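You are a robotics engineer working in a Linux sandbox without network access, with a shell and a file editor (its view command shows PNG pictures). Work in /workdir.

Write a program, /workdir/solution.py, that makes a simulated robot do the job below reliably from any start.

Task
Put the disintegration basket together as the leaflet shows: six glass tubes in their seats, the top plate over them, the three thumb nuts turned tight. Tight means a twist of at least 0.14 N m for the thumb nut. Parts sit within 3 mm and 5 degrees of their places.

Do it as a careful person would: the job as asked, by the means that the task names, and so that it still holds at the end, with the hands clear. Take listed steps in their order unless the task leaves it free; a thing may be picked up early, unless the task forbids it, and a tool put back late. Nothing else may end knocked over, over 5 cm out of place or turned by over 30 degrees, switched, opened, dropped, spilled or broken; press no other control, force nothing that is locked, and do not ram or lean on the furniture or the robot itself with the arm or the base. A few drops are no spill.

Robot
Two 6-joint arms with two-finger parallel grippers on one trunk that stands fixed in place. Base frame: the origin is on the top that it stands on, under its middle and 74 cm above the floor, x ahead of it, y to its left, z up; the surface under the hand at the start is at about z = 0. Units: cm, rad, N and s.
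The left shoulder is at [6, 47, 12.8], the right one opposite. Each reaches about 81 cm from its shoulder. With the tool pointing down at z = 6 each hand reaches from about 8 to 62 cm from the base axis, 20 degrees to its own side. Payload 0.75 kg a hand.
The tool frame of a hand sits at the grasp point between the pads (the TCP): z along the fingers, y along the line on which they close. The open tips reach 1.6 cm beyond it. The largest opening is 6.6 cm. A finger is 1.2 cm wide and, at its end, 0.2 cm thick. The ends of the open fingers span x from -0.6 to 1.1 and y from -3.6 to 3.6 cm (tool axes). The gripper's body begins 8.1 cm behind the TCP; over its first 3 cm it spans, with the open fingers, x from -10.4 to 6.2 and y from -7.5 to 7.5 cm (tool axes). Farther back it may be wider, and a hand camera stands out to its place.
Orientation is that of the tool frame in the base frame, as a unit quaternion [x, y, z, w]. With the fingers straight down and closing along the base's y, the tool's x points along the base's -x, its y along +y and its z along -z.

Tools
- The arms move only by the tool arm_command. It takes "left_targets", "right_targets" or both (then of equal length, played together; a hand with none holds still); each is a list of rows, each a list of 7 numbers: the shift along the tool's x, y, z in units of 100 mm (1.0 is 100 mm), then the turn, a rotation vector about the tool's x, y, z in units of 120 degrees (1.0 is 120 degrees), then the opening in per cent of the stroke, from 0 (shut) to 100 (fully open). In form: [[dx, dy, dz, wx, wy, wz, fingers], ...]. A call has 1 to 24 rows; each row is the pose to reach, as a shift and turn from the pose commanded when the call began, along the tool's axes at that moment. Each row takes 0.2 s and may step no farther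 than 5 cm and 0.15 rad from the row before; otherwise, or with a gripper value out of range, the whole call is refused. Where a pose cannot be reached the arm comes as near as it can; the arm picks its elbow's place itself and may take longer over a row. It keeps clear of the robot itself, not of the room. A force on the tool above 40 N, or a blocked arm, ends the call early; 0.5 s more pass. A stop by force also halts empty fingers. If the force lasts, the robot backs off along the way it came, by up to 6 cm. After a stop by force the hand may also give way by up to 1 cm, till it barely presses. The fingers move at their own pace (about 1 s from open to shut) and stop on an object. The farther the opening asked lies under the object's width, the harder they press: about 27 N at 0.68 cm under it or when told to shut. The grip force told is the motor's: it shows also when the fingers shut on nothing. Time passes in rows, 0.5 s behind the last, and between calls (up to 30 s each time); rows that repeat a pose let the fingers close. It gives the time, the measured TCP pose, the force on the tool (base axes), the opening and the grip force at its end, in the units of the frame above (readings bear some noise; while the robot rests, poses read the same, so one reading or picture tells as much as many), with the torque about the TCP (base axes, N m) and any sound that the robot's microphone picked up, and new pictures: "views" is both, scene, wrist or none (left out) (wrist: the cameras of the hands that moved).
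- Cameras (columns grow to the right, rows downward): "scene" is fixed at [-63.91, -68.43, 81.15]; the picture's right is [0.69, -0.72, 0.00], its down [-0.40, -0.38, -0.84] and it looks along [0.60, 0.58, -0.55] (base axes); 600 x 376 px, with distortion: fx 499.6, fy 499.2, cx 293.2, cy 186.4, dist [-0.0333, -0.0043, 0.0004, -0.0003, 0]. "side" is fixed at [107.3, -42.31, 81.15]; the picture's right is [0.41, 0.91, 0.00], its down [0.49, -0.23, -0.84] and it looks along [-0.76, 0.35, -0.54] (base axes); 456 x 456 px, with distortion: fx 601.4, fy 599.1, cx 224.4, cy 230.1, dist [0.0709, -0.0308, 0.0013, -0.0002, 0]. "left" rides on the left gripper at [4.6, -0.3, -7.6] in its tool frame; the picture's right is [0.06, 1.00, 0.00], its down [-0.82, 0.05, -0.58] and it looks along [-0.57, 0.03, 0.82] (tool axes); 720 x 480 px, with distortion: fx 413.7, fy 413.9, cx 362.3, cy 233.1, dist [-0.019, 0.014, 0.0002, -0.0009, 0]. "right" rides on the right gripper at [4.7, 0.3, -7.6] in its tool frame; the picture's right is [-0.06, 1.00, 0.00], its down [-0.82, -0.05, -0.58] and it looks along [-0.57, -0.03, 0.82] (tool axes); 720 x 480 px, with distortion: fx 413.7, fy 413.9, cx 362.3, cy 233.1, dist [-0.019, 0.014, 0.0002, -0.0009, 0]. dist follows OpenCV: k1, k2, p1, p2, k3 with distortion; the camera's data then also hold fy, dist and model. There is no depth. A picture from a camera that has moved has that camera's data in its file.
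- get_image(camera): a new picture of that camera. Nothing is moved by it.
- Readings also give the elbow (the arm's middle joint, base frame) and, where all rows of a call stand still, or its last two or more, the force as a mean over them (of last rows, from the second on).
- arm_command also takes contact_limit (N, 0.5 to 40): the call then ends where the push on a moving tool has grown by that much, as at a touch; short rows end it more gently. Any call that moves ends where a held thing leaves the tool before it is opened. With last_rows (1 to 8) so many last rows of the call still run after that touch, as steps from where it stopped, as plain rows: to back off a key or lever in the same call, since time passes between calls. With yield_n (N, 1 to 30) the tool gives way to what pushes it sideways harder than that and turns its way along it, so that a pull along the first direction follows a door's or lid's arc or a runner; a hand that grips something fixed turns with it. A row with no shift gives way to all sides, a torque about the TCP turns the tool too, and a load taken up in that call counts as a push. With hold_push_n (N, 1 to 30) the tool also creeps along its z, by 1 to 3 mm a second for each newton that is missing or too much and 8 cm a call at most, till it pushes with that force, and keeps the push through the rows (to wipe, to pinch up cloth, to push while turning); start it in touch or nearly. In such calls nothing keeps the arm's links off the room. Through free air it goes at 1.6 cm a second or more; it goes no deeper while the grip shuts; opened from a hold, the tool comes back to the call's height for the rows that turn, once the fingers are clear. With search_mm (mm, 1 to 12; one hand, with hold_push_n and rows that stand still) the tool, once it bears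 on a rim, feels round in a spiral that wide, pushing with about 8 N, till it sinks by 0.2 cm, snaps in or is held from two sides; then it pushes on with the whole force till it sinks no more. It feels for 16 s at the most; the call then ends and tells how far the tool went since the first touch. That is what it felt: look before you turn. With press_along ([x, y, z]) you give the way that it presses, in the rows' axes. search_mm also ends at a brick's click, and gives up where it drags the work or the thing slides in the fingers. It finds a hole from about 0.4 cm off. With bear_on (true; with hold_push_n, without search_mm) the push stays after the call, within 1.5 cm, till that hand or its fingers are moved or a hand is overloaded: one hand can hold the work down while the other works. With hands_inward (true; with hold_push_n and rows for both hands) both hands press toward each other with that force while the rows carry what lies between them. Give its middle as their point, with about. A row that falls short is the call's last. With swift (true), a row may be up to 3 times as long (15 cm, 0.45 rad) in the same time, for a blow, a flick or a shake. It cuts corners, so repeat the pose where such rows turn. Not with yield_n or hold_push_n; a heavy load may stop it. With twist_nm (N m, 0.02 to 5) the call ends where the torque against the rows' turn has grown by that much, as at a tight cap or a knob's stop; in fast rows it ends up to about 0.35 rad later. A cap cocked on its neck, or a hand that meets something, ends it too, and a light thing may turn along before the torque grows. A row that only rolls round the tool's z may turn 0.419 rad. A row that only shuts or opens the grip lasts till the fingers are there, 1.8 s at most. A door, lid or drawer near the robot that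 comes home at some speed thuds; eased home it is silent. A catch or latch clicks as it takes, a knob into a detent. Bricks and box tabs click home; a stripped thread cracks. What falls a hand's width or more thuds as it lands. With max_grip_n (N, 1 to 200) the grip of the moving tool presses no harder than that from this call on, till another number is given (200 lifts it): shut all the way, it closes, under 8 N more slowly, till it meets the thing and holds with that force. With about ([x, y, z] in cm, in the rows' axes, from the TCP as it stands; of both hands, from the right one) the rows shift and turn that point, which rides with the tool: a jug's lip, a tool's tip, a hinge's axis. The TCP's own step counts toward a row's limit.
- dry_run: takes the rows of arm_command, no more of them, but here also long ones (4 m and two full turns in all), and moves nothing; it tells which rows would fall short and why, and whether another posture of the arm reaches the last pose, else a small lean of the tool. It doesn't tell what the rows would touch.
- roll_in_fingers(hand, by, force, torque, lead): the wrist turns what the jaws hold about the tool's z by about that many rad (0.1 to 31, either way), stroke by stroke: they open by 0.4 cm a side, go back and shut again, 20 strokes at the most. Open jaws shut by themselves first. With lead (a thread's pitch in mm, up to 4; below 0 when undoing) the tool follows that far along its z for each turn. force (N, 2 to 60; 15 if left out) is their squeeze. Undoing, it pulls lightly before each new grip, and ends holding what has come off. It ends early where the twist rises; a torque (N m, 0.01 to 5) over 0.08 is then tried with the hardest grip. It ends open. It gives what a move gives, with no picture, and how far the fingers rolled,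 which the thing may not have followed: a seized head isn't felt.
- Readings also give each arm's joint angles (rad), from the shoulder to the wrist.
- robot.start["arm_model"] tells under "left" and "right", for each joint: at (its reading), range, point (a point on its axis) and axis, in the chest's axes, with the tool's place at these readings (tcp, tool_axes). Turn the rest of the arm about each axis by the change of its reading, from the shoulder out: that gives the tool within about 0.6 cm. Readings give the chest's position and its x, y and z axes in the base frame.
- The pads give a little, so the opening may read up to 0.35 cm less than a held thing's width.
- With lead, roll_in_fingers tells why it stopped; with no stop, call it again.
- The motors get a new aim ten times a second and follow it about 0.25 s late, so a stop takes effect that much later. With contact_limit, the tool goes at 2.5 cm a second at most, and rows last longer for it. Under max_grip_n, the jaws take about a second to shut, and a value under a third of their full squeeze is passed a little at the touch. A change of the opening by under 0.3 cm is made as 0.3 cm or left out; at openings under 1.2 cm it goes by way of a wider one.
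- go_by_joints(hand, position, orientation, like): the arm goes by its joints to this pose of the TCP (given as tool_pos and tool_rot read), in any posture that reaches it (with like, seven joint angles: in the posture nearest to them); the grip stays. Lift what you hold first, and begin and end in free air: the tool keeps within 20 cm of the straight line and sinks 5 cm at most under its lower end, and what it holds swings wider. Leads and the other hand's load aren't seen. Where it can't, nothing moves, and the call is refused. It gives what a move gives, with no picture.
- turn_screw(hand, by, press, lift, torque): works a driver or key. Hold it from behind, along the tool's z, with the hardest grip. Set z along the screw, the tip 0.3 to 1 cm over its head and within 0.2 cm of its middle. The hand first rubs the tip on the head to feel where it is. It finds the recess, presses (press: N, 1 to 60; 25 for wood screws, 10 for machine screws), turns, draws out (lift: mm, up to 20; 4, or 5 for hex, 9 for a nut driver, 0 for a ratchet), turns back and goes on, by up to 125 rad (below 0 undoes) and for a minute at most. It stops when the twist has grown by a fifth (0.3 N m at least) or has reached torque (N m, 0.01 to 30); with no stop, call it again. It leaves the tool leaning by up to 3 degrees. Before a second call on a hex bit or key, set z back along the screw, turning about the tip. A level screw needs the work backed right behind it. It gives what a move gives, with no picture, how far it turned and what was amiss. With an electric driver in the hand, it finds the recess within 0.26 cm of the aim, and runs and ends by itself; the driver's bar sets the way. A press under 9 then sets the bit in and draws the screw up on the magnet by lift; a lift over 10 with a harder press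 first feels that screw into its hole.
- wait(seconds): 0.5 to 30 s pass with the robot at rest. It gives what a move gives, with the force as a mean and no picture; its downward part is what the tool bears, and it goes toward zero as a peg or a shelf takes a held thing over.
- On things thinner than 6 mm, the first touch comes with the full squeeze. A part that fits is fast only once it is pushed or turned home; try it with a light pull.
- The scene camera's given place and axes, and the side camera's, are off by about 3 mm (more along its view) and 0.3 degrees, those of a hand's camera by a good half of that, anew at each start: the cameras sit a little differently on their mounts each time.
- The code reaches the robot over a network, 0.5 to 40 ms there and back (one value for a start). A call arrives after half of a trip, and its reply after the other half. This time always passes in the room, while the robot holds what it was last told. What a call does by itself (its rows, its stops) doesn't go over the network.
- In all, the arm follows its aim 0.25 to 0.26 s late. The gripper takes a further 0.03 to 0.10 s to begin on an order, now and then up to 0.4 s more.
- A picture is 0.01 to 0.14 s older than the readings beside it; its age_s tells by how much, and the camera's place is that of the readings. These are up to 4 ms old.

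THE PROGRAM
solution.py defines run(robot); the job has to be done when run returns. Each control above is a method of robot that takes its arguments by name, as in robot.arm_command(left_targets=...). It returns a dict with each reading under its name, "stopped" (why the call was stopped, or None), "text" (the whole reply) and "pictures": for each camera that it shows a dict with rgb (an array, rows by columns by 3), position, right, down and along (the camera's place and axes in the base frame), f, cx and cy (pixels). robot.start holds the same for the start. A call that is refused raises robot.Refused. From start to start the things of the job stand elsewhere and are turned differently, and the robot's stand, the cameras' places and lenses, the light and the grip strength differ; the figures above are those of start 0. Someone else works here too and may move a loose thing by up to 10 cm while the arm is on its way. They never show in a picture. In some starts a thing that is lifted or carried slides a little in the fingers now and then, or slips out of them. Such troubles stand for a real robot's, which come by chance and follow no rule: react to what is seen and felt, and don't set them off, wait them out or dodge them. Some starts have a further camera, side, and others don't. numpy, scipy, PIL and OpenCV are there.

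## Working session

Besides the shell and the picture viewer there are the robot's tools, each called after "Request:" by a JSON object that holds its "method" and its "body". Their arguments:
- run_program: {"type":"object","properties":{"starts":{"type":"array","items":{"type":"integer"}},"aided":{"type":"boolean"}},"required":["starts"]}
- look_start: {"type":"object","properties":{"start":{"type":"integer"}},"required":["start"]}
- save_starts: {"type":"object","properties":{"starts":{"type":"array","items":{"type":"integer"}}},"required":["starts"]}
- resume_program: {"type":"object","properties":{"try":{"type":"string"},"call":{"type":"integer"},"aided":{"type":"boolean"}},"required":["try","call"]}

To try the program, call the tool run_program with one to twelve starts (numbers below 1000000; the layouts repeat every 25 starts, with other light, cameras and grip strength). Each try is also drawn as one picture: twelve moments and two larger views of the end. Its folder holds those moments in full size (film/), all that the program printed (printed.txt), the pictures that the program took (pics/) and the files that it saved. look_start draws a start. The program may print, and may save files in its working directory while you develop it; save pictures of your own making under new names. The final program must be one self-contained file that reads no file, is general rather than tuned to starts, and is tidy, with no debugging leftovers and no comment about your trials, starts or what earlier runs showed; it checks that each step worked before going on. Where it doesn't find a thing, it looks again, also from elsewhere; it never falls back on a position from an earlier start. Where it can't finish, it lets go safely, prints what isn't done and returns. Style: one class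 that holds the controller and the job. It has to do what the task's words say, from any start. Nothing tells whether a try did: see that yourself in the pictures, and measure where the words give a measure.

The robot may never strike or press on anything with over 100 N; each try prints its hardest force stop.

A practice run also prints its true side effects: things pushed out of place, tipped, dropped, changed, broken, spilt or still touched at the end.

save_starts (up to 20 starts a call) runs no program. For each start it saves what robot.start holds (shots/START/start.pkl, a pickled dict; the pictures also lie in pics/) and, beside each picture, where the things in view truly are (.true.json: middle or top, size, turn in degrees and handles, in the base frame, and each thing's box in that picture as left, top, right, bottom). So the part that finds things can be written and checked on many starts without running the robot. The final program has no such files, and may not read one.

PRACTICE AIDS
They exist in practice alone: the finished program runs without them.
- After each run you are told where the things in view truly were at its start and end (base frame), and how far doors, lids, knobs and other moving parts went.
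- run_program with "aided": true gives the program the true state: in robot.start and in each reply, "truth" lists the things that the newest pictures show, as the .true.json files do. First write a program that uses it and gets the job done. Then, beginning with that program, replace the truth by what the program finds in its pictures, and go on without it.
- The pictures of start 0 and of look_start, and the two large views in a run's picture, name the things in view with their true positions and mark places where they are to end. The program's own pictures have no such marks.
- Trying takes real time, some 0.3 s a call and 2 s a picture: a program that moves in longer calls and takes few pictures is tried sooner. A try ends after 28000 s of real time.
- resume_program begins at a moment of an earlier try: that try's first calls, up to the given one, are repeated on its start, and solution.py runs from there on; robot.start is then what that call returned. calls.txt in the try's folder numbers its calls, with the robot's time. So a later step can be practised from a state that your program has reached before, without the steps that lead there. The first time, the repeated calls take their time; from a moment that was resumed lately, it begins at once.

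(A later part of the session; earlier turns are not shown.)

```bash
cd /workdir; cat src/p7_handling.py
```

```text
    # ------------------------------------------------------------------------------ handling

    def ranked(self, hand, options, least=0.0, skip=None):
        """The options (tool pose, way back from it, opening, cost) for which the hand has reach and room, the best first."""
        solids, found = self.obstacles(hand, skip), []
        for option in options:
            postures = [self.solve(hand, shifted(option.pose, share * option.back)) for share in (0, 0.5, 1)]
            if any(q is None for q in postures):
                continue
            room = self.room(hand, postures, hand_points(option.opening), solids)
            if room >= least:
                cost = option.cost + self.effort(hand, postures[0]) - 5 * min(room, 0.5)
                cost += self.random.normal(0, 0.15 * min(self.setbacks, 4))
                found.append(Record(**{**vars(option), 'hand': hand, 'q': postures[0], 'hover': postures[2], 'cost': cost}))
        return sorted(found, key=lambda option: option.cost)

    def best(self, hand, options, least=0.0, suits=bool):
        """The best option that suits and that the hand can get to."""
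        for option in self.ranked(hand, options, least)[:6]:
            if suits(option) and self.route(hand, option.hover) is not None:
                return option
        raise Trouble('there is no room for the hand')

    def grips_from_above(self, hand, top, depth, openings, across=PAD_X):
        """The grips on a standing thing for which there is room: upright ones, or else slanting ones."""
        for pitches in ((0,), (0.25, -0.25), (0.5, -0.5)):
            grips = self.ranked(hand, [grip for pitch in pitches for grip in upright_grips(top, depth, ALL_ROUND, openings, across, pitch)])
            if grips:
                break
        return grips

    def reach_for(self, part, grip):
        """Bring the open fingers round a part, guided by the camera; gives the last picture on the way."""
        hand, planned, relative = grip.hand, grip.pose, inv(part.pose) @ grip.pose
        self.travel(hand, grip.hover, grip.opening)
        for _ in range(3):
            view, before = self.look(hand), grip.pose
            self.relocate(part, view)
            grip.pose = part.pose @ relative
            if norm((grip.pose - planned)[:2, 3]) > 0.3 and not self.ranked(hand, [grip], -0.15):
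                raise Trouble('there is no room for the hand')
            self.settle(hand, shifted(grip.pose, 0.8 * grip.back), 0.12, height=0.3)
            if norm(difference(grip.pose, before)[3:]) < 0.6:
                break
        self.move(hand, shifted(grip.pose, 0.2 * grip.back), 0.7)
        self.settle(hand, grip.pose, 0.08, (0, 0, TIP), 0.1)
        return view

    def take(self, part, grip):
        """Grip a part and lift it clear."""
        hand, arm = grip.hand, self.arms[grip.hand]
        view = self.reach_for(part, grip)
        slack = np.maximum(SLACK[part.kind], (0, 0, 0, 0, 0, 0.3))
        part.pose = fit_model([view, self.look(hand)], part.pose, model_of(part), (6, 4, 3, 2, 2), slack).pose
        if abs(self.grip(hand, 0) - GRIPPED[part.kind]) > 0.3:
            raise Trouble(f'the fingers missed the {part.kind}')
        arm.load, part.width, part.held = part, arm.opening, inv(self.tool(hand)) @ part.pose
        part.up = getattr(grip, 'up', Z)
        self.move(hand, shifted(self.tool(hand), 3 * Z), 0.5)
        self.see_load(self.look(hand))

    def let_go(self, hand, wider=0.8, back=4.0):
        """Open the fingers a little and draw them straight back."""
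        arm = self.arms[hand]
        if arm.load:
            arm.load.pose, arm.load = self.tool(hand) @ arm.load.held, None
        self.grip(hand, arm.opening + wider)
        self.move(hand, self.tool(hand) @ pose(None, -back * Z), 0.8)

    def free_spots(self, hand, margin):
        """Bare spots of the table within easy reach, the nearest to the hand first."""
        spots = grid_points(TABLE_AREA, 2.5).reshape(-1, 3).astype(float)
        spots = spots[(spots[:, 0] > -2) & (spots[:, 0] < 34) & (np.abs(spots[:, 1]) < 42)]
        radii = norm((spots - self.shoulder(hand))[:, :2], axis=1)
        solids = self.things() + [cylinder(self.basket.pose, DISC_R + 4, 0, 9)]
        free = np.min([distances(spots + z * Z, solids) for z in (0.4, 3)], axis=0)
        worth = np.minimum(free, margin + 3) - 0.08 * norm((spots - self.tool(hand)[:3, 3])[:, :2], axis=1)
        worth -= 0.3 * np.maximum(27 - radii, 0)
        return [spots[k] for k in np.argsort(-worth) if free[k] > margin and 20 < radii[k] < 46]

    def set_down(self, hand):
        """Put the part in the hand down on a free spot, with the side up that it was gripped for."""
        load = self.arms[hand].load

        def tool_pose(spot, yaw):
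            R = self.tool(hand)[:3, :3]
            R = align(R @ load.held[:3, :3] @ load.up, Z) @ R
            R = turn((yaw - heading(R[:, 1])) * Z) @ R
            points = apply(pose(R) @ load.held, PART_SKIN[load.kind])
            return pose(R, spot - (*points.mean(0)[:2], points[:, 2].min()))

        def choice(spot, yaw, cost):
            """A part that is left lying is best taken again if it lies across the arm."""
            T = tool_pose(spot, yaw)
            cost += 3 * abs((T @ load.held)[:3, 2] @ polar(self.outward(hand, spot)))
            return Record(pose=T, back=3 * Z, opening=load.width + 1, cost=cost, spot=spot, yaw=yaw)

        def handy(option):
            """Whether the part will stand there, or else can be given its next quarter turn."""
            part = Record(kind=load.kind, pose=option.pose @ load.held)
            return standing or self.ranked(hand, righting_grips(part, True), 0.03)

        standing = (abs(load.up[2]) if load.kind == 'tube' else load.up[2]) > 0.9
        spots = self.free_spots(hand, 3.0 if load.kind == 'nut' or load.kind == 'tube' and standing else DISC_R + 1.5)
        for suits, first in itertools.product((handy, bool), range(0, min(len(spots), 72), 12)):
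            options = [choice(spot, yaw, 0.03 * k) for k, spot in enumerate(spots[first:first + 12]) for yaw in ALL_ROUND]
            with suppress(Trouble):
                option = self.best(hand, options, -0.1, suits)
                break
        else:
            raise Trouble('there is no free spot on the table')
        self.travel(hand, option.hover)
        with suppress(Trouble):
            self.see_load(self.look(hand))
        goal = tool_pose(option.spot, option.yaw)
        self.settle(hand, shifted(goal, 0.8 * Z), 0.3, height=0.2)
        self.move(hand, shifted(goal, -0.15 * Z), 0.2, learn=False)
        self.let_go(hand, 1.0)
        load.pose = self.stood_up(load.pose)

    def turn_upright(self, hand, part):
        """Give a part a quarter turn toward upright; where there is no room for that, lay it down in a better place."""
        try:
            grip = self.best(hand, righting_grips(part, True))
        except Trouble:
            grip = self.best(hand, righting_grips(part, False))
        self.take(part, grip)
        self.set_down(hand)

    def mate(self, hand, places, clear, entry, rest):
        """Lower the part in the hand into its place on the basket; gives the place that was chosen.

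        Over a place, the part moves freely at the height clear, meets the basket at entry, and comes to rest at rest.
        """
        load, basket = self.arms[hand].load, self.basket

        def goal(place, height, off=0.0):
            return shifted(basket.pose @ place.offset, height * Z + off) @ inv(load.held)

        def measure():
            view = self.look(hand)
            self.see_load(view)
            self.relocate(basket, view)

        def seen_in_place():
            measure()
            miss = difference(self.tool(hand) @ load.held, goal(place, rest) @ load.held)
            return norm(miss[:2]) < 0.12 and norm(miss[3:5]) < 0.2 and miss[5] < 0.4

        place = self.best(hand, [Record(**vars(place), pose=goal(place, 0), back=(clear + 1.5) * Z, opening=load.width + 0.7)
                                 for place in places], -0.2)
        self.travel(hand, place.hover)
        measure()
        self.settle(hand, goal(place, clear), 0.12, load.held[:3, 3], 0.2)
        for attempt in range(5):
            self.settle(hand, goal(place, entry + 0.5), 0.2, load.held[:3, 3])
            measure()
            off = polar(2.4 * attempt, 0.1 * (attempt > 1))
            sunk = self.sink(hand, goal(place, entry, off), load.held[:3, 3], entry - rest)
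            if sunk > max(0.25, entry - rest - 0.35) and (load.kind == 'plate' or seen_in_place()):
                self.let_go(hand, 0.7, 5.5)
                return place
            self.move(hand, shifted(self.tool(hand), (goal(place, entry + 0.5) - self.tool(hand))[2, 3] * Z))
        self.move(hand, goal(place, clear + 1))
        raise Trouble(f'the {load.kind} does not go into its place')

    def basket_grip(self, goals):
        """A grip with which the basket can be moved to one of these poses, the first that there is room for, and that pose.

        It is held by the plate's stem if that is on, or else by a post.
        """
        basket = self.basket
        if basket.capped:
            grips = upright_grips(shifted(basket.pose, (SHOULDER + STEM_TOP) * Z), 2.2, ALL_ROUND, [2.8], 0.1)
        else:
            grips = [grip for a in POST_ANGLES for depth in ([0.75] if basket.filled else [3.5]) for grip in upright_grips(
                basket.pose @ flat_pose(*polar(a, POST_RING, POST_TOP), a), depth, np.pi / 2 + np.radians([0, 25, 155, 180, 205, 335]), [2.4])]
        grips = sorted((grip for hand in HANDS for grip in self.ranked(hand, grips)), key=lambda grip: grip.cost)
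        for goal, grip in itertools.product(goals, grips):
            path = self.line(grip.hand, goal @ inv(basket.pose) @ grip.pose, start=grip.q)
            if (path and abs(path[-1][5]) < 2.8 and self.room(grip.hand, path, hand_points(2.8), self.obstacles(grip.hand, basket)) > 0.3
                    and self.route(grip.hand, grip.hover) is not None):
                return grip, goal
        raise Trouble('there is no room to move the basket')

    def shift_basket(self, goals):
        """Move the basket to one of these poses on the table; only the bare frame is lifted for that."""
        basket = self.basket
        for hand in HANDS:
            self.park(hand)
        grip, goal = self.basket_grip(goals)
        hand, motion, lift = grip.hand, goal @ inv(basket.pose), 0.5 * Z * (not basket.filled)
        self.reach_for(basket, grip)
        if self.grip(hand, 0) < 0.2:
            raise Trouble('the fingers missed the basket')
        held = inv(self.tool(hand)) @ basket.pose
        end = motion @ self.tool(hand)
        try:
            self.move(hand, shifted(self.tool(hand), lift), 0.3)
            self.move(hand, shifted(end, lift), 0.7)
            self.move(hand, end, 0.2, learn=False)
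        finally:
            T = self.tool(hand) @ held
            basket.pose = flat_pose(*T[:2, 3], basket.pose[2, 3], heading(T[:3, 0]))
        self.let_go(hand, 1.2, 5.0)
        self.park(hand)
        self.find_basket()
```

```bash
cd /workdir; cat src/p8_job.py
```

```text
    # ----------------------------------------------------------------------------- the steps

    def reach_excess(self, spot):
        """How far the spot lies outside the zone in which both arms work with ease."""
        return max(13.5 - spot[0], *(norm((spot - self.shoulder(hand))[:2]) - 50 for hand in HANDS))

    def centre_basket(self):
        """Bring the basket to where both arms reach all of it."""
        basket = self.basket
        here, solids, goals = basket.pose[:3, 3], self.things(basket), []
        spots = [np.array([x, y, here[2]]) for x in np.arange(15, 25) for y in np.arange(-4, 4.1, 0.5)]
        for spot in sorted(spots, key=lambda p: max(self.reach_excess(p), 0) + 0.1 * norm(p - here) + 0.15 * abs(p[0] - 18)):
            way = [shifted(basket.pose, share * (spot - here)) for share in np.linspace(0, 1, 9)]
            rooms = [distances(apply(T, PART_SKIN['basket']), solids).min() for T in way]
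            if rooms[-1] > 1.2 and min(rooms) >= min(rooms[0] - 0.1, 0.6):
                goals.append(way[-1])
        self.shift_basket(goals[:8])

    def insert_tube(self, tube, grip):
        """Take a standing tube to a free seat."""
        hand, basket = grip.hand, self.basket
        self.park(other_hand(hand))
        self.take(tube, grip)
        closing = heading(tube.held[1, :3])
        places = [Record(seat=k, offset=flat_pose(*polar(a, SEAT_RING, SEAT_FLOOR), a - closing + half + aside),
                         cost=-0.3 * norm((seat_pose(basket, k)[:3, 3] - self.shoulder(hand))[:2]))
                  for k, a in enumerate(SEAT_ANGLES) if k not in basket.filled
                  for half in (0, np.pi) for aside in (0, 0.1, -0.1, 0.2, -0.2)]
        place = self.mate(hand, places, 9.4, FRAME_TOP - SEAT_FLOOR, 0)
        self.forget(tube)
        basket.filled.add(place.seat)
        view = self.look(hand)
        self.relocate(basket, view)
        seen = {seat: tube_in_seat(view, basket, seat) for seat in basket.filled}
        if not seen[place.seat] or False in seen.values():
            raise Trouble('a tube does not stand in its seat')

    def stand_tube(self, tube):
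        """Look closely at a lying tube and stand it on the table."""
        middle = apply(tube.pose, TUBE_L / 2 * Z)
        hand = self.nearer_hand(middle)
        self.park(other_hand(hand))
        side = np.sign(self.shoulder(hand)[1])
        views = [view for swing, pitch in ((0, 0.1), (0.6, -0.45)) if (view := self.observe(hand, middle, 20, swing * side, pitch))]
        if views:
            self.relocate(tube, views[0])
            tube.pose = fit_model(views, tube.pose, tube_edges, (9, 6, 4, 3), (0.15, 0.15, 0.001, 1, 1, 1)).pose
        self.turn_upright(hand, tube)
        if abs(tube.pose[2, 2]) > 0.9:
            tube.pose = pose(None, self.surface(apply(tube.pose, TUBE_L / 2 * Z)))

    def standing_grips(self, tube):
        return self.grips_from_above(self.nearer_hand(tube.pose[:3, 3]), tube.pose @ pose(None, TUBE_L * Z), 1.5, (3.9, 3.3))

    def next_tube(self):
        tubes = self.loose('tube')
        lying = [tube for tube in tubes if tube.pose[2, 2] < 0.9]
        on_frame = [tube for tube in lying if distances(tube_axis(tube.pose), part_solids(self.basket)).min() < TUBE_R + 0.3]
        standing = [(grip, tube) for tube in tubes if tube.pose[2, 2] >= 0.9 for grip in self.standing_grips(tube)[:1]]
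        if on_frame:
            self.stand_tube(on_frame[0])
        elif self.reach_excess(self.basket.pose[:3, 3]) > 1.5:
            self.centre_basket()
        elif standing:
            grip, tube = min(standing, key=lambda pair: pair[0].cost)
            self.insert_tube(tube, grip)
        elif lying:
            self.stand_tube(lying[self.random.integers(len(lying))])
        else:
            raise Trouble('a tube was not found')

    def put_plate_on(self):
        if not self.loose('plate'):
            raise Trouble('the top plate was not found')
        plate = self.loose('plate')[0]
        hand = self.nearer_hand(plate.pose[:3, 3])
        self.park(other_hand(hand))
        grips = self.grips_from_above(hand, plate.pose @ pose(None, STEM_TOP * Z), 2.2, [3.2])
        self.take(plate, self.best(hand, grips))
        self.mate(hand, [Record(offset=flat_pose(0, 0, SHOULDER, a), cost=0) for a in POST_ANGLES - np.pi / 2], 2.3, POST_TOP - SHOULDER, 0)
        self.forget(plate)
        self.basket.capped = True
        self.relocate(self.basket, self.look(hand))

    def next_nut(self):
        """Look closely at a nut; put it on a stud if it is upright, or else give it a quarter turn."""
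        if not self.loose('nut'):
            if not self.doubtful:
                raise Trouble('a nut was not found')
            self.parts.append(self.doubtful.pop(0))
        nut = max(self.loose('nut'), key=lambda nut: nut.merit)
        spot = self.surface(apply(nut.pose, 0.8 * Z))
        hand = self.nearer_hand(spot)
        self.park(other_hand(hand))
        side, views, fit = -np.sign(self.shoulder(hand)[1]), [], None
        for swing, pitch in ((0, 0), (1.3, 0), (-0.6, -0.4)):
            if view := self.observe(hand, spot + 0.6 * Z, 16, swing * side, pitch, 0.35):
                views.append(view)
                fit = fit_nut(views, spot, nut.expected)
                if fit and fit.pose[2, 2] > 0.9 and fit.score > 0.88:
                    break
        if fit is None:
            self.blanks.append(spot)
            return self.forget(nut)
        sunk = spot[2] - apply(fit.pose, PART_SKIN['nut'])[:, 2].min()
        nut.pose, nut.merit = shifted(fit.pose, max(sunk, 0) * Z), 9
        if nut.pose[2, 2] > 0.9:
            return self.put_nut_on(hand, nut)
        self.turn_upright(hand, nut)
        nut.expected = nut.pose[:3, 2]

    def put_nut_on(self, hand, nut):
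        basket = self.basket
        grips = self.grips_from_above(hand, nut.pose @ pose(None, NUT_H * Z), 0.9, (3.4, 2.8), 0.2)
        self.take(nut, self.best(hand, grips))
        facing = heading(-nut.held[0, :3])
        place = self.mate(hand, [
            Record(stud=k, offset=flat_pose(*polar(a, POST_RING, TUBE_TOP), a + np.pi + aside - facing), cost=abs(aside))
            for k, a in enumerate(POST_ANGLES) if k not in basket.nuts for aside in (0, 0.5, -0.5)], 1.7, POST_TOP - TUBE_TOP, 0.45)
        self.forget(nut)
        basket.nuts.add(place.stud)
        view = self.look(hand)
        self.relocate(basket, view)
        if not nut_on_stud(view, basket, place.stud):
            raise Trouble('a nut does not sit on its stud')

    def fork_plan(self, stud, place):
        """The roomiest way to work on this nut with the basket standing at place, or None.

        One hand turns the nut. The basket would spin along, so the other hand makes a fork round a second stud.
        """
        basket, plans = Record(pose=place), []
        nut = stud_pose(basket, stud)[:3, 3]
        solids = [TABLE] + self.things(self.basket)
        for hand in HANDS:
            helper, arm = other_hand(hand), self.arms[hand]
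            rolls = [self.solve(hand, over_nut(basket, stud, roll)) for roll in np.linspace(-SWING, SWING, 5)]
            above = self.solve(hand, shifted(over_nut(basket, stud), 3.5 * Z))
            if any(q is None for q in rolls + [above]) or abs(rolls[0][5] - rolls[-1][5]) > np.pi:
                continue
            waiting = arm_solids(arm.chain, rolls[-1] + arm.offsets, NUT_OPENING)
            for second, tilt, aside in itertools.product({0, 1, 2} - {stud}, (1.12, 1.0), np.linspace(-0.36, 0.36, 7)):
                post = stud_pose(basket, second)[:3, 3]
                way = heading(nut - post) + aside
                fork = pose(downward(way, -tilt), post + polar(way, 0.4, 0.95)) @ pose(None, (-PAD_X, 0, -1.15))
                path = [self.solve(helper, fork @ pose(None, -back * Z)) for back in (0, 2.2, 4.4)]
                if any(q is None for q in path) or (room := self.room(helper, path, hand_points(3.4), solids + waiting)) < 0.3:
                    continue
                forking = arm_solids(self.arms[helper].chain, path[0] + self.arms[helper].offsets, 2.2)
                room = min(room, self.room(hand, rolls, hand_points(NUT_OPENING), solids + forking), 10 * min(q[4] - 0.35 for q in path))
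                plans.append(Record(hand=hand, above=above, place=place, second=second, post=post, fork=fork, path=path, room=room,
                                    merit=min(room, 2.0) - abs(aside)))
        return max((plan for plan in plans if plan.room > 0), key=lambda plan: plan.merit, default=None)

    def see_nut(self, hand, stud):
        """Measure the nut under the fingers, and the basket's turn about it; gives the nut's height over the plate."""
        basket, view = self.basket, self.look(hand)
        seated = stud_pose(basket, stud)
        fit = locate(view, [shifted(seated, height * Z) for height in (0.05, 0.4)], nut_edges,
                     square_grid(1.5, 0.05), (0.01, 0.01, 0.001, 0.3, 0.3, 0.3))
        if fit.score < 0.7:
            raise Trouble('a nut is not seen on its stud')
        poses = [flat_pose(*fit.pose[:2, 3], seated[2, 3], yaw) @ shifted(basket.pose, -seated[:3, 3])
                 for yaw in np.radians(np.arange(-30, 31, 2))]
        basket.pose = max(poses, key=lambda T: slide_model([view], T, model_of(basket), square_grid(0.16, 0.08)).max())
        return (fit.pose - seated)[2, 3]

    def turn_for_fork(self, stud):
        """Turn the basket to the middle of a range in which both hands have room for this nut."""
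        basket, yaws = self.basket, np.radians(np.arange(-180, 180, 10))
        plans = [self.fork_plan(stud, basket.pose @ flat_pose(0, 0, 0, yaw)) for yaw in yaws]
        if not any(plans) or self.reach_excess(basket.pose[:3, 3]) > 2.5:
            return self.centre_basket()
        merits = np.array([plan.merit if plan else -2 for plan in plans])
        merits = 2 * merits + np.roll(merits, 1) + np.roll(merits, -1) - 0.6 * np.abs(yaws)
        self.shift_basket([plans[k].place for k in np.argsort(-merits) if plans[k]])

    def tighten(self, stud):
        """Screw a nut down and twist it tight, while the other hand keeps the basket from spinning."""
        basket = self.basket
        for room in (1.3, 0.8, 0.3):
            plan = self.fork_plan(stud, basket.pose)
            if plan and plan.room > room:
                break
            self.turn_for_fork(stud)
        else:
            raise Trouble('there is no room for both hands')
        hand, helper = plan.hand, other_hand(plan.hand)
        self.park(helper)
        self.travel(hand, plan.above, NUT_OPENING)
        for lift in (1.8, 0):
            self.see_nut(hand, stud)
            self.settle(hand, shifted(over_nut(basket, stud), lift * Z), 0.12, (0, 0, TIP), 0.12)
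        self.travel(helper, plan.path[-1], 3.4)
        self.settle(helper, plan.fork @ pose(None, -3.3 * Z), 0.15, (0, 0, TIP))
        self.settle(helper, plan.fork, 0.1, (0, 0, TIP), 0.1)
        self.grip(helper, 2 * (NUT_R if plan.second in basket.nuts else STUD_R) + 0.25)
        self.screw(hand, stud, plan)
        basket.tight.add(stud)
        for arm in (helper, hand):
            self.let_go(arm, 1.0, 4.5)
            self.park(arm)
        self.find_basket()

    def stroke(self, hand, angle, twist):
        """Grip the nut, turn it and let it go; gives 'stopped' if the twist grew by so much, or else 'hard' or 'easy'."""
        arm = self.arms[hand]
        try:
            self.roll(hand, angle, 0, 0.27, 2, twist_nm=twist)
        except Trouble as stop:
            self.grip(hand, NUT_OPENING)
            if 'torque' not in str(stop) and 'left the tool' not in str(stop):
                raise
            return 'stopped' if 'torque' in str(stop) else 'hard'
        easy = arm.twist < 0.125 and abs(arm.opening - GRIPPED['nut']) < 0.25
        self.roll(hand, -angle, NUT_OPENING)
        return 'easy' if easy else 'hard'

    def screw(self, hand, stud, plan):
        """Turn the nut until it is down and has stopped the hand by its twist, twice if the fork holds.

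        The fingers draw the basket along, so they keep their place till the nut has to be in the middle of the pads.
        """
        basket, arm = self.basket, self.arms[hand]
        height = self.see_nut(hand, stud)
        start, hard, stops = over_nut(basket, stud), 0, 0
        for _ in range(30):
            if stops == 2 or hard > 10 or norm(stud_pose(basket, plan.second)[:2, 3] - plan.post[:2]) > 1.3:
                break
            self.steady(other_hand(hand), plan.path[0])
            nut = apply(inv(start), stud_pose(basket, stud)[:3, 3])[:2]
            on_pads = np.clip(nut, (0.15 if hard else -0.25, -0.25), (0.4, 0.25))
            self.settle(hand, start @ flat_pose(*(nut - on_pads), 0), 0.12, (0, 0, TIP), 0.12)
            self.send(hand, [self.resting_aim(hand, arm.q)])
            angle = 0.9 if hard or height < 0.13 else 2 * SWING
            for _ in range(3):
                felt = self.stroke(hand, angle, np.clip(0.23 - 0.015 * hard, 0.17, 0.2))
                if felt != 'easy':
                    break
            height = self.see_nut(hand, stud)
            hard, stops = hard + (felt != 'easy'), stops + (felt == 'stopped' and height < 0.25)
        if not stops:
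            raise Trouble('a nut does not come tight')

    def next_step(self):
        basket = self.basket
        if len(basket.filled) < 6:
            self.next_tube()
        elif not basket.capped:
            self.put_plate_on()
        elif basket.nuts - basket.tight:
            self.tighten(min(basket.nuts - basket.tight))
        elif len(basket.nuts) < 3:
            self.next_nut()

    def recover(self):
        """Put down what the hands hold, and take them out of the way."""
        for hand, arm in self.arms.items():
            if arm.load and abs(arm.opening - arm.load.width) < 0.25:
                with suppress(Trouble):
                    self.move(hand, shifted(self.tool(hand), 1.5 * Z))
                with suppress(Trouble):
                    self.set_down(hand)
            if arm.load and abs(arm.opening - arm.load.width) < 0.25:
                height = apply(self.tool(hand) @ arm.load.held, PART_SKIN[arm.load.kind])[:, 2].min()
                with suppress(Trouble):
                    self.move(hand, shifted(self.tool(hand), -height * Z), 0.5, contact_limit=10)
            with suppress(Trouble):
                if arm.load or self.room(hand, [arm.q], self.skin(hand), self.obstacles(hand)) < 0.5:
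                    self.let_go(hand)
        for hand in HANDS:
            with suppress(Trouble):
                self.park(hand)

    def left_to_do(self):
        """How many of each kind of step are still open."""
        basket = self.basket or Record(filled=(), capped=False, nuts=(), tight=())
        return {'tubes to seat': 6 - len(basket.filled), 'top plate to put on': 1 - basket.capped,
                'nuts to put on': 3 - len(basket.nuts), 'nuts to tighten': 3 - len(basket.tight)}

    def assemble(self):
        """Work step by step, and look over the table anew after each setback."""
        fewest, surveyed = sum(self.left_to_do().values()), False
        for _ in range(80):
            try:
                if self.basket is None:
                    self.calibrate()
                if not surveyed:
                    self.survey()
                    surveyed = True
                self.next_step()
            except (Trouble, ValueError) as trouble:
                print('Looking again:', trouble)
                self.setbacks, surveyed = self.setbacks + 1, False
                self.recover()
            if (still := sum(self.left_to_do().values())) < fewest:
                fewest, self.setbacks = still, 0
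            if (surveyed and not still) or self.setbacks > 9:
                break
        undone = [f'{count} {what}' for what, count in self.left_to_do().items() if count]
        print('Not done: ' + ', '.join(undone) if undone else 'The basket is put together.')


def run(robot):
    BasketJob(robot).assemble()
```

```bash
cd /workdir; cat src/p3_vision.py
```

```text
# ---------------------------------------------------------------------------------- pictures

def make_view(picture):
    rgb = np.asarray(picture['rgb'], np.uint8)
    axes = np.array([picture['right'], picture['down'], picture['along']], float).T
    return Record(rgb=rgb, pose=pose(nearest_rotation(axes), picture['position']),
                  focal=np.array([picture['f'], picture.get('fy', picture['f'])]),
                  centre=np.array([picture['cx'], picture['cy']]),
                  dist=np.array(picture.get('dist', np.zeros(5)), float))


def blur(image, sigma):
    return cv2.GaussianBlur(image, (0, 0), sigma)


def layers(view):
    """Brightness, greenness and blueness of the picture, each lightly smoothed."""
    r, g, b = cv2.split(blur(view.rgb.astype(np.float32), 0.7))
    colour = [blur(c, 0.8) for c in (g - (r + b) / 2, b - r)]
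    return cv2.merge([0.3 * r + 0.59 * g + 0.11 * b] + colour)


def to_pixels(view, points):
    """Pixel positions of points given in the camera's axes."""
    depth = np.maximum(points[..., 2], 0.5)
    x, y = points[..., 0] / depth, points[..., 1] / depth
    r = np.minimum(x * x + y * y, 2.0)
    k1, k2, p1, p2, k3 = view.dist
    return np.stack([x * k + 2 * p1 * x * y + p2 * (r + 2 * x * x),
                     y * k + 2 * p2 * x * y + p1 * (r + 2 * y * y)], -1) * view.focal + view.centre


def project(view, points):
    return to_pixels(view, apply(inv(view.pose), points))


def rays(view, pixels):
    K = np.array([[view.focal[0], 0, view.centre[0]], [0, view.focal[1], view.centre[1]], [0, 0, 1]])
    xy = cv2.undistortPoints(np.reshape(pixels, (-1, 1, 2)).astype(float), K, view.dist)[:, 0]
    return np.c_[xy, np.ones(len(xy))] @ view.pose[:3, :3].T


def on_level(view, pixels, z):
    """Where the rays through these pixels meet the level z."""
    d = rays(view, pixels)
    eye = view.pose[:3, 3]
    return eye + d * ((z - eye[2]) / np.minimum(d[:, 2], -1e-3))[:, None]


def sample(image, pixels, outside=None):
    """Interpolated picture values at pixel positions of any shape."""
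    flat = np.reshape(pixels, (-1, 2)).astype(np.float32)
    count = len(flat)
    grid = np.resize(flat, (count // 1024 + 1, 1024, 2))
    border = cv2.BORDER_REPLICATE if outside is None else cv2.BORDER_CONSTANT
    values = cv2.remap(image, grid, None, cv2.INTER_LINEAR, borderMode=border, borderValue=outside or 0)
    return values.reshape(-1, *image.shape[2:])[:count].reshape(*np.shape(pixels)[:-1], *image.shape[2:])


def finger_mask(view):
    """True where the picture shows the room, False on the hand's own fingers and at the border."""
    mask = np.full(view.rgb.shape[:2], 255, np.uint8)
    for side in (-1, 1):
        corners = FINGER_HULL * (1, side, 1) + (0, side * view.opening / 2, 0)
        seen = apply(inv(view.mount), np.vstack([a + s * (b - a) for a, b in itertools.combinations(corners, 2)
                                                 for s in (0, 0.25, 0.5, 0.75, 1)]))
        seen = seen[seen[:, 2] > 1.5]
        cv2.fillConvexPoly(mask, cv2.convexHull(np.rint(to_pixels(view, seen)).astype(np.int32)), 0)
    return cv2.erode(mask, np.ones((9, 9), np.uint8), borderValue=0).astype(np.float32) / 255


def prepared(view):
    """The view with its layers and finger mask worked out."""
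    if not hasattr(view, 'layers'):
        view.layers, view.free, view.slopes = layers(view), finger_mask(view), {}
    return view


def beside(view, load):
    """The view without what the part in the hand hides."""
    mask = np.ones(view.rgb.shape[:2], np.float32)
    holes = [cylinder_surface(BORE_R, 0.3, 0.3, 0.4) + polar(a, SEAT_RING) for a in SEAT_ANGLES if load.kind == 'plate']
    for k, points in enumerate([PART_SKIN[load.kind]] + holes):
        pixels = project(view, apply(view.tool @ load.held, points))
        cv2.fillConvexPoly(mask, cv2.convexHull(np.rint(pixels).astype(np.int32)), min(k, 1))
    return Record(**{**vars(prepared(view)), 'free': view.free * cv2.erode(mask, np.ones((7, 7))), 'slopes': {}})


# ------------------------------------------------------------------------------- edge models
# An edge model is an array with a row per point: position, outward normal, tangent, polarity
# (1: brighter outside, 2: greener outside, 3: either; negative: inside; 0: any change) and the number of its group.

def rim_edges(centre, radius, count, polarity=0, group=0):
    a = (np.arange(count) + 0.5) * 2 * np.pi / count
    out = np.c_[np.cos(a), np.sin(a), np.zeros(count)]
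    return np.c_[centre + radius * out, out, np.cross(Z, out), np.tile((polarity, group), (count, 1))]


def side_edges(centre, radius, low, high, count, eye, polarity=0, group=0):
    """The two outlines of an upright cylinder as seen from eye."""
    to_eye = eye[:2] - np.asarray(centre)[:2]
    if norm(to_eye) < 1.5 * radius:
        return np.zeros((0, 11))
    rows = []
    for side in (-1, 1):
        out = polar(heading(to_eye) + side * np.arccos(radius / norm(to_eye)))
        rows += [np.r_[centre[:2] + radius * out[:2], z, out, Z, polarity, group] for z in np.linspace(low, high, count)]
    return np.array(rows)


def behind(points, eye, centre, radius, low, high):
    """Which points an upright cylinder hides from eye."""
    d = eye - points[:, :3]
    offset = points[:, :2] - np.asarray(centre)[:2]
    rise = np.where(np.abs(d[:, 2]) < 1e-6, 1e-6, d[:, 2])
    ends = np.sort(np.clip([(low - points[:, 2]) / rise, (high - points[:, 2]) / rise], 0, 1), axis=0)
    t = np.clip(-(offset * d[:, :2]).sum(1) / ((d[:, :2] ** 2).sum(1) + 1e-9), ends[0], ends[1])
    return (norm(offset + t[:, None] * d[:, :2], axis=1) < radius) & (ends[1] > ends[0])


def near_side(E, eye):
    """For each point of a rim, the cosine between its outward normal and the way to the eye, seen along z."""
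    return (E[:, 3:5] * unit(eye[:2] - E[:, :2])).sum(1)


def mouth_edges(centre, eye, count, group=0):
    """The pale green ring that the end of a tube shows; from close by, the band under it shows too."""
    if norm(eye - centre) > 17:
        return np.vstack([rim_edges(centre, TUBE_R, count, -3, group), rim_edges(centre, BORE_R, count, 3, group)])
    outer = rim_edges(centre, TUBE_R + 0.015, count, 0, group)
    outer[near_side(outer, eye) > 0.15, 2] -= BAND
    return np.vstack([outer, rim_edges(centre, BORE_R - 0.005, count, 0, group)])


def frame_edges(eye, filled=()):
    """Groups: 0 base rim, 1 empty seats, 2 posts, 3 studs, 10 + k the mouth of the tube in seat k."""
    seats = [polar(a, SEAT_RING) for a in SEAT_ANGLES]
    posts = [polar(a, POST_RING) for a in POST_ANGLES]
    E = np.vstack([rim_edges(FRAME_TOP * Z, DISC_R, 90, -1, 0)]
                  + [rim_edges(seat + SEAT_EDGE * Z, SEAT_R, 30, 1, 1) for k, seat in enumerate(seats) if k not in filled])
    for post in posts:
        E = E[~behind(E, eye, post, POST_R + 0.15, FRAME_TOP, POST_TOP + 0.1)]
    E = np.vstack([E] + [side_edges(p, POST_R, 2.2, SHOULDER - 0.4, 10, eye, 0, 2) for p in posts]
                  + [side_edges(p, STUD_R, SHOULDER + 0.6, POST_TOP - 0.3, 3, eye, 0, 3) for p in posts])
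    for k in filled:
        E = E[~behind(E, eye, seats[k], TUBE_R + 0.12, FRAME_TOP, TUBE_TOP + 0.1)]
    return np.vstack([E] + [mouth_edges(seats[k] + TUBE_TOP * Z, eye, 24, 10 + k) for k in filled])


def plate_edges(eye):
    """Groups: 0 rim, 1 tube holes, 2 eyes for the studs, 3 stem."""
    E = np.vstack([rim_edges(PLATE_TOP * Z, DISC_R + 0.015, 90, -1, 0)]
                  + [rim_edges(polar(a, SEAT_RING, PLATE_TOP), HOLE_R, 30, 1, 1) for a in SEAT_ANGLES]
                  + [rim_edges(polar(a, POST_RING, PLATE_TOP), EYE_R, 12, 1, 2) for a in POST_ANGLES])
    E = E[~behind(E, eye, 0 * Z, STEM_R + 0.15, PLATE_TOP, STEM_TOP + 0.1)]
    return np.vstack([E, side_edges(0 * Z, STEM_R, 1.8, STEM_TOP - 0.4, 8, eye, 0, 3)])


def basket_edges(eye, basket):
    """The edges of the basket as far as it is put together; what shows of the frame under the plate is group 4."""
    if not basket.capped:
        return frame_edges(eye, basket.filled)
    E = plate_edges(eye - SHOULDER * Z)
    E[:, 2] += SHOULDER
    under = frame_edges(eye)
    outer = (under[:, :2] @ unit(eye[:2]) > 0.5 * norm(under[:, :2], axis=1)) & np.isin(under[:, 10], (0, 2))
    under = under[outer & ~behind(under, eye, 0 * Z, DISC_R + 0.1, SHOULDER, TUBE_TOP)]
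    under[:, 10] = 4
    E = np.vstack([E[E[:, 10] != 2], under])
    for stud, post in enumerate(polar(a, POST_RING) for a in POST_ANGLES):
        radius, top = (NUT_R + 0.1, POST_TOP + 0.7) if stud in basket.nuts else (STUD_R + 0.1, POST_TOP)
        E = E[~behind(E, eye, post, radius, TUBE_TOP - 0.1, top)]
        if stud not in basket.nuts:
            E = np.vstack([E, side_edges(post, STUD_R, TUBE_TOP + 0.3, POST_TOP - 0.15, 5, eye, 0, 2)])
    return E


def end_arc(z, radius, way, eye, count, polarity=0, group=0):
    """The part of a cylinder's end that belongs to its outline; way is 1 for the upper end and -1 for the lower."""
    E = rim_edges(z * Z, radius, count, polarity, group)
    E = E[near_side(E, eye) * np.sign((eye[2] - z) * way) < -0.35]
    E[:, 3:6] = way * Z
    return E


def tube_edges(eye):
    """Groups: 0 the end nearer to the eye, 1 the other end, 2 the sides."""
    if eye[2] < TUBE_L / 2:
        return tube_edges(eye * (1, 1, -1) + TUBE_L * Z) * np.r_[np.tile((1, 1, -1), 3), 1, 1] + np.eye(11)[2] * TUBE_L
    steep = unit(eye - TUBE_L * Z)[2]
    if steep > 0.65:
        return np.vstack([mouth_edges(TUBE_L * Z, eye, 40), end_arc(0, TUBE_R, -1, eye, 40, 0, 1),
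                          side_edges(0 * Z, TUBE_R - 0.01, 0.4, TUBE_L - 1.5, 10, eye, 0, 2)])
    return np.vstack([end_arc(TUBE_L, TUBE_R, 1, eye, 40, -2, 0), end_arc(0, TUBE_R, -1, eye, 40, -2, 1),
                      side_edges(0 * Z, TINT_R, 0.6, TUBE_L - 0.6, 16, eye, -2, 2)])


def nut_edges(eye, dark_hole=True):
    """Groups: 0 the rim of a face, 1 the hole, 2 the collar, 3 the knurled sides."""
    steep = unit(eye - NUT_H / 2 * Z)[2]
    dark = dark_hole and norm(eye) > 13
    hole = rim_edges(NUT_H * Z, THREAD_R, 16, dark, 1) if steep > 0 else rim_edges(0 * Z, MOUTH_R, 16, dark, 1)
    collar = rim_edges(0 * Z, COLLAR_R, 30, 0, 2)
    if steep > 0.62:
        return np.vstack([rim_edges(NUT_H * Z, FACE_R, 36, 0, 0), hole])
    if steep < -0.62:
        face = rim_edges(COLLAR_H * Z, FACE_R, 36, 0, 0)
        return np.vstack([face[~behind(face, eye, 0 * Z, COLLAR_R, 0, COLLAR_H - 0.01)], hole, collar[near_side(collar, eye) > 0.6]])
    faces = np.vstack([rim_edges(z * Z, NUT_R, 36, 0, 0) for z in (COLLAR_H, NUT_H)])
    collar = np.vstack([collar[near_side(collar, eye) > 0.3], side_edges(0 * Z, COLLAR_R, 0.06, 0.3, 3, eye, 0, 2)])
    faces = faces[(near_side(faces, eye) > 0.3) & ~behind(faces, eye, 0 * Z, COLLAR_R, 0, COLLAR_H - 0.01)]
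    rows = [faces, collar[~behind(collar, eye, 0 * Z, NUT_R + 0.05, COLLAR_H, NUT_H)],
            side_edges(0 * Z, NUT_R, COLLAR_H + 0.1, NUT_H - 0.1, 6, eye, 0, 3)]
    return np.vstack(rows + [hole] * bool(abs(steep) > 0.3))


def knurl_edges(eye):
    """Points on the side of a nut, where the picture changes round it but not along it."""
    E = np.vstack([rim_edges(z * Z, NUT_R, 60) for z in (COLLAR_H + 0.12, NUT_H - 0.4, NUT_H - 0.12)])
    E = E[near_side(E, eye) > 0.5]
    return np.c_[E[:, :3], E[:, 6:9], np.tile(Z, (len(E), 1)), E[:, 9:]]


def model_of(part):
    models = {'tube': tube_edges, 'nut': lambda eye: nut_edges(eye, abs(part.pose[2, 2]) > 0.9),
              'plate': plate_edges, 'basket': lambda eye: basket_edges(eye, part)}
    return models[part.kind]


# ------------------------------------------------------------------------------ edge fitting

def edges_in_picture(view, M, E):
    """Pixels and outward picture normals of the model's points; M takes the model to the camera."""
    P = apply(M, E[:, :3])
    pixels = to_pixels(view, P)
    outward = to_pixels(view, P + 0.01 * E[:, 3:6] @ M[:3, :3].T) - pixels
    along = to_pixels(view, P + 0.01 * E[:, 6:9] @ M[:3, :3].T) - pixels
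    normals = unit(np.c_[along[:, 1], -along[:, 0]])
    return pixels, normals * np.where((normals * outward).sum(1) < 0, -1, 1)[:, None]


def edge_strength(view, pixels, normals, polarity, offsets):
    """How steeply the picture changes across each edge point, at these offsets along its normal."""
    step = offsets[1] - offsets[0]
    s = np.r_[offsets[0] - step, offsets, offsets[-1] + step]
    line = pixels[:, None] + s[None, :, None] * normals[:, None]
    along = np.c_[-normals[:, 1], normals[:, 0]][:, None]
    profile = sum(sample(view.layers, line + k * along) for k in (-1, 0, 1)) / 3
    slope = (profile[:, 2:] - profile[:, :-2]) / (2 * step)
    polarity = polarity[:, None]
    brighter, greener = slope[..., 0] * np.sign(polarity), 3 * slope[..., 1] * np.sign(polarity)
    return np.choose(np.abs(polarity).astype(int), [norm(slope * (1, 2.5, 0.8), axis=2), brighter, greener,
                                                    np.maximum(brighter, 0) + np.maximum(greener, 0)])


def search_edges(view, pixels, normals, polarity, reach):
    """The offset to the picture's edge for each point, and whether one was found."""
    s = np.arange(-reach - 0.5, reach + 0.51, 0.5)
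    d = edge_strength(view, pixels, normals, polarity, s)
    middle = d[:, 1:-1]
    peak = (middle >= d[:, :-2]) & (middle > d[:, 2:]) & (middle > 1.5)
    merit = np.where(peak, np.sqrt(np.clip(middle, 0, 20)) * np.exp(-0.5 * (s[1:-1] / (0.8 * reach)) ** 2), 0)
    k, i = merit.argmax(1) + 1, np.arange(len(d))
    a, b, c = d[i, k - 1], d[i, k], d[i, k + 1]
    return s[k] + 0.5 * np.clip(0.5 * (a - c) / np.minimum(a - 2 * b + c, -1e-6), -1, 1), merit.max(1) > 0


def visible_edges(view, T, model):
    M = inv(view.pose) @ T
    E = model(inv(M)[:3, 3])
    if len(E) == 0:
        return M, E, np.zeros((0, 2)), np.zeros((0, 2))
    pixels, normals = edges_in_picture(view, M, E)
    seen = sample(view.free, pixels, 0) > 0.5
    return M, E[seen], pixels[seen], normals[seen]


FREE = np.array([0.2, 0.2, 0.2, 5, 5, 5])
LEVEL = np.array([0.003, 0.003, 0.2, 5, 5, 0.05])


def fit_model(views, T, model, reaches=(6, 4, 3, 2, 2), slack=FREE):
    """Fit an edge model to the views, starting at pose T.

    slack is how far the pose may plausibly lie from T: turns about and shifts along its own axes.
    """
    start, prior = T, np.diag(1.0 / np.asarray(slack, float) ** 2)
    result = Record(pose=T, score=0.0, count=0, groups={}, information=prior)
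    for reach in reaches:
        rows = []
        for view in views:
            M, E, pixels, normals = visible_edges(prepared(view), T, model)
            if len(E):
                offset, found = search_edges(view, pixels, normals, E[:, 9], reach)
                slopes = [((to_pixels(view, apply(M @ nudge(d), E[:, :3])) - pixels) * normals).sum(1) / 1e-4
                          for d in np.eye(6) * 1e-4]
                rows.append(np.c_[np.array(slopes).T, offset, found, E[:, 9:]])
        if not rows:
            return result
        rows = np.vstack(rows)
        J, offset, found, by_colour, group = rows[:, :6], rows[:, 6], rows[:, 7] > 0, np.abs(rows[:, 8]) > 1, rows[:, 9]
        moved = difference(inv(start) @ T, np.eye(4))
        step = np.zeros(6)
        for _ in range(6):
            weight = found / (1 + ((offset - J @ step) / (0.35 * reach)) ** 2) ** 2
            information = J.T @ (J * weight[:, None])
            step = np.linalg.solve(information + prior, J.T @ (weight * offset) - prior @ moved)
        T = T @ nudge(step)
        good = found & (np.abs(offset - J @ step) < 1.0 + 0.5 * by_colour)
        result = Record(pose=T, score=good.mean(), count=len(good), information=information,
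                        groups={int(g): good[group == g].mean() for g in np.unique(group)})
    return result


def edge_field(image, seen, floor):
    """The slopes of a picture along x and y, those well over floor cut down to length 1."""
    gx, gy = (cv2.Sobel(blur(image, 1.0), cv2.CV_32F, *d) / 8 for d in ((1, 0), (0, 1)))
    scale = (seen / (np.hypot(gx, gy) + floor)).astype(np.float32)
    return gx * scale, gy * scale


def slide_model(views, T, model, shifts):
    """The merit of the model at each of these shifts (base axes) from pose T."""
    total, count = np.zeros(len(shifts)), 0
    for view in views:
        M, E, _, normals = visible_edges(prepared(view), T, model)
        pixels = to_pixels(view, apply(M, E[:, :3])[None] + (shifts @ view.pose[:3, :3])[:, None])
        for kind in np.unique(np.abs(E[:, 9])).astype(int):
            mix, chosen = ((1, 0, 0), (1, 0, 0), (0, 3, 0), (1, 3, 0))[kind], np.abs(E[:, 9]) == kind
            if mix not in view.slopes:
                view.slopes[mix] = cv2.merge(edge_field(blur(view.layers @ np.float32(mix), 0.7), view.free, 1.5))
            across = (sample(view.slopes[mix], pixels[:, chosen], 0) * normals[chosen]).sum(2)
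            total += (across * np.sign(E[chosen, 9]) if kind else 1.3 * np.abs(across) - 0.3).sum(1)
        count += len(E)
    return total / max(count, 20)


def locate(view, starts, model, shifts, slack):
    """Search for the model at these shifts from each of the start poses, and fit it at the best."""
    merits = np.array([slide_model([view], T, model, shifts) for T in starts])
    k, n = np.unravel_index(merits.argmax(), merits.shape)
    return fit_model([view], shifted(starts[k], shifts[n]), model, (6, 4, 3, 2, 2), slack)


def square_grid(half, step):
    a = np.arange(-half, half + 1e-6, step)
    return np.array([(x, y, 0.0) for x in a for y in a])


def around(point, half):
    return point[0] - half, point[1] - half, point[0] + half, point[1] + half


def straight_edges(a, b, count, outward, polarity=0, group=0):
    a, b = np.asarray(a, float), np.asarray(b, float)
    points = a + ((np.arange(count) + 0.5) / count)[:, None] * (b - a)
    return np.c_[points, np.tile(np.r_[outward, unit(b - a), polarity, group], (count, 1))]


def see_fingertips(views):
    """Where the point between the fingertips lies in the camera's axes, from pictures with the fingers wide open."""
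    outline = np.vstack([straight_edges((0.9, 0.38, 1.2), (1.5, 1.5, -1.6), 14, (1, 0, 0.5), 1),
                         straight_edges((0.73, 0, TIP), (-0.05, 0, TIP + 0.01), 8, -Y, 1),
                         straight_edges((-0.3, 0.04, 1.18), (-1.29, 0.31, -1.57), 14, -Y, 1)])
    outline[:, 1] += STROKE / 2
    outline = np.vstack([outline, outline * np.r_[np.tile((1, -1, 1), 3), 1, 1]])
    bare = [Record(**{**vars(prepared(v)), 'pose': v.mount, 'free': np.ones_like(v.free), 'slopes': {}}) for v in views]
    shifts = np.array(list(itertools.product(np.arange(-0.54, 0.55, 0.06), repeat=3)))
    start = pose(None, shifts[slide_model(bare[:4], pose(), lambda eye: outline, shifts).argmax()])
    fit = fit_model(bare, start, lambda eye: outline, (6, 4, 2, 2), [0.0003] * 3 + [0.3] * 3)
    return apply(inv(bare[0].pose) @ fit.pose, (PAD_X, 0, TIP)) if fit.score > 0.6 else None
```

```bash
cd /workdir; cat dev/trace_.py dev/e31.py dev/d28.py dev/use.sh dev/tt.sh
```

```text
"""dev wrapper: logs steps, keeps view records and checkpoints"""
from main import *
from harness import *
import main,re,os,time,traceback,sys,glob
np.set_printoptions(precision=2,suppress=True,linewidth=200)
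class Stop(BaseException): pass
class Job(BasketJob):
    steps=0
    def log(s,*a):
        with open('trace.txt','a') as f: print(f'[{s.robot.n+s.robot.base} {s.robot.clock:.0f}s]',*a,file=f)
    def look(s,h):
        v=super().look(h); v.n=s.robot.n+s.robot.base
        a=s.arms[h]; m=Record(**{k:x for k,x in vars(v).items() if k!='rgb'}); m.truth=s.robot.truth; m.load=a.load and Record(**vars(a.load))
        m.basket=s.basket and pickle.loads(pickle.dumps(s.basket))
        with open('views.pkl','ab') as f: pickle.dump(m,f)
        return v
    def near(s,name,p):
        T=[t for t in s.robot.truth or [] if name in t['name'] and 'holder' not in t['name']]
        if not T: return ''
        t=min(T,key=lambda t:norm(t['centre']-p)); return f"err {p-t['centre']} t{t['tilt']}"
    def centre(s,kind,T): return apply(T,{'tube':TUBE_L/2,'nut':.6,'plate':2.33,'basket':4.575}[kind]*Z)
    def relocate(s,part,view,*a,**k):
        b=part.pose
        try: f=super().relocate(part,view,*a,**k)
        except Trouble: s.log('  relocate FAILED',part.kind,b[:3,3]); raise
        s.log('  see',part.kind,part.pose[:3,3],'d',difference(part.pose,b)[2:]*(57,1,1,1),'%.2f/%d'%(f.score,f.count),s.near({'basket':'frame'}.get(part.kind,part.kind),s.centre(part.kind,part.pose))); return f
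    def see_load(s,view):
        l=s.arms[view.hand].load; f=super().see_load(view)
        s.log('  held',l.kind,l.held[:3,3],l.held[:3,2],'%.2f'%f.score,s.near(l.kind,s.centre(l.kind,f.pose))); return f
    def survey(s,*a):
        if s.__dict__.pop('skip',0): return
        s.log('survey'); super().survey(*a)
        s.log('  found',len(s.boards),[(p.kind[0],*np.round(s.centre(p.kind,p.pose),1).tolist(),float(round(getattr(p,"merit",p.pose[2,2]),2))) for p in s.parts])
    def move(s,h,goal,step=1.0,**o):
        super().move(h,goal,step,**o)
        if o.get('learn') is False: s.log('  press lag',(s.tool(h)-goal)[:3,3],'F',s.arms[h].force)
    def sink(s,h,goal,point,depth):
        n=s.robot.n; q=s.arms[h].q; r=super().sink(h,goal,point,depth)
        s.log('  SUNK %.2f/%.2f'%(r,depth),'calls',s.robot.n-n,'off',(apply(s.tool(h),point)-apply(goal,point))[:2],'F',s.arms[h].force); return r
    def grip(s,h,w,**o):
        r=super().grip(h,w,**o); s.log('  grip',h,'%.2f'%w,'->',r,s.tool(h)[:3,3]); return r
    def next_step(s):
        s.steps+=1; pickle.dump(({k:v for k,v in s.__dict__.items() if k!='robot'},{}),open(f'ck_{s.robot.n+s.robot.base}.pkl','wb'))
        b=s.basket; s.log('STEP',s.steps,sorted(b.filled),b.capped,b.nuts,b.tight,'cpu %.0f'%time.process_time())
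        if s.until and s.until(s): raise Stop()
        try: super().next_step()
        except (Trouble,ValueError) as t:
            s.log('TROUBLE',t,[f'{f.name}:{f.lineno}' for f in traceback.extract_tb(t.__traceback__) if 'main' in f.filename][1:]); s.troubles+=1
            if s.troubles>s.most: raise Stop()
            raise
for name in ('take','set_down','mate','shift_basket','stand_tube','tighten','recover'):
    if hasattr(BasketJob,name):
        def f(s,*a,_n=name,**k):
            s.log(' '+_n,*[x.kind for x in a if hasattr(x,'kind')],*['z %s o %.1f c %.1f'%(x.pose[:3,2],x.opening,x.cost) for x in a if hasattr(x,'back')]); return getattr(BasketJob,_n)(s,*a,**k)
        setattr(Job,name,f)
def go(robot,until=None,most=3,ck=None,cls=Job,first=None):
    R=Proxy(robot); R.base=0; t0=time.time(); cls.until=staticmethod(until) if until else None; cls.most=most; cls.troubles=0
    try:
        if ck:
            j,_=restore(cls,R,ck); j.__dict__.setdefault('surveys',1); j.__dict__.setdefault('doubtful',[]); j.troubles=0; R.base=int(re.findall(r'ck_(\d+)',ck)[0])
            if first: first(j); raise Stop()
            j.skip=True
        else: j=cls(R)
        j.assemble()
    except Stop: pass
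    b=j.basket
    print('END',b and (len(b.filled),b.capped,b.nuts,b.tight),'troubles',j.troubles,'calls',R.n,'sim %.0f real %.0f cpu %.0f'%(R.clock,time.time()-t0,time.process_time()))
def _tr(s,stud):
    p=stud_pose(s.basket,stud)[:3,3]
    T=[t for t in s.robot.truth or [] if t['name']=='thumb nut']; F=[t for t in s.robot.truth or [] if 'frame' in t['name'] or t['name']=='basket top plate']
    t=min(T,key=lambda t:norm(t['centre']-p)) if T else None
    return (t and (t['centre'],t['yaw'],t['tilt'])),[(f['centre'],f['yaw']) for f in F[:1]]
def _centre(s,h,stud,*a,**k):
    r=BasketJob.see_nut(s,h,stud,*a,**k); s.log('  nut height %.2f'%r,'yaw %.0f'%np.degrees(heading(s.basket.pose[:3,0])),_tr(s,stud)); return r
def _stroke(s,h,an,tw):
    n=s.robot.n; r=BasketJob.stroke(s,h,an,tw)
    if r!='easy':
        x=[x for x in s.robot.recent if 'twist_nm' in x[0]][-1][1]
        s.log('  stroke',r,'ask %.3f angle %.1f'%(tw,an),'twist %.3f'%x[h+'_ft_torque'][2],'open',x[h+'_opening'],(x['stopped'] or '')[:70])
    return r
def _note(s,r):
    if hasattr(s,'robot') and hasattr(s.robot,'base'):
        L=[l for l in r.get('text','').split('\n') if any(w in l for w in ('crack','sound','click','hear','thud'))]
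        if L: s.log('   TEXT',L)
    return BasketJob.note(s,r)
Job.see_nut=_centre; Job.stroke=_stroke; Job.note=_note
from trace_ import *
def run(robot): go(robot,most=4)
import sys,re; sys.path.insert(0,'/workdir/dev')
from vw import *
VV={}
for run,ns,spot,exp,t in sorted(pickle.load(open('looks.pkl','rb')),key=lambda x:x[:2]):
    if t and t['tilt']<10 and 'all' not in sys.argv: continue
    if run not in VV: VV={run:runviews(run)}
    vs=[get(VV[run][n]) for n in ns]; f=fit_nut(vs,spot,exp)
    print(run,ns,t and (t['tilt'],t['yaw'],'spot off',(spot-t['centre'])[:2]),'->',f and ('%.2f'%f.score,f.pose[:3,2],apply(f.pose,.6*Z)-(t['centre'] if t else 0)),'exp',exp)
#!/bin/bash
cd /workdir; dev/build.sh; printf "import sys; sys.path.insert(0,'/workdir/dev')\nfrom $1 import run\n" > solution.py
#!/bin/bash
# tt.sh RUN FROM TO : trace between call numbers, without the easy strokes
awk -v a=$2 -v b=$3 '{n=substr($1,2)+0; if(n>=a&&n<=b)print}' /workdir/runs/$1/trace.txt | grep -vE "stroke False ask 0.210 twist (-|0.0).* open 1.[89]" | cut -c1-${4:-170}
```

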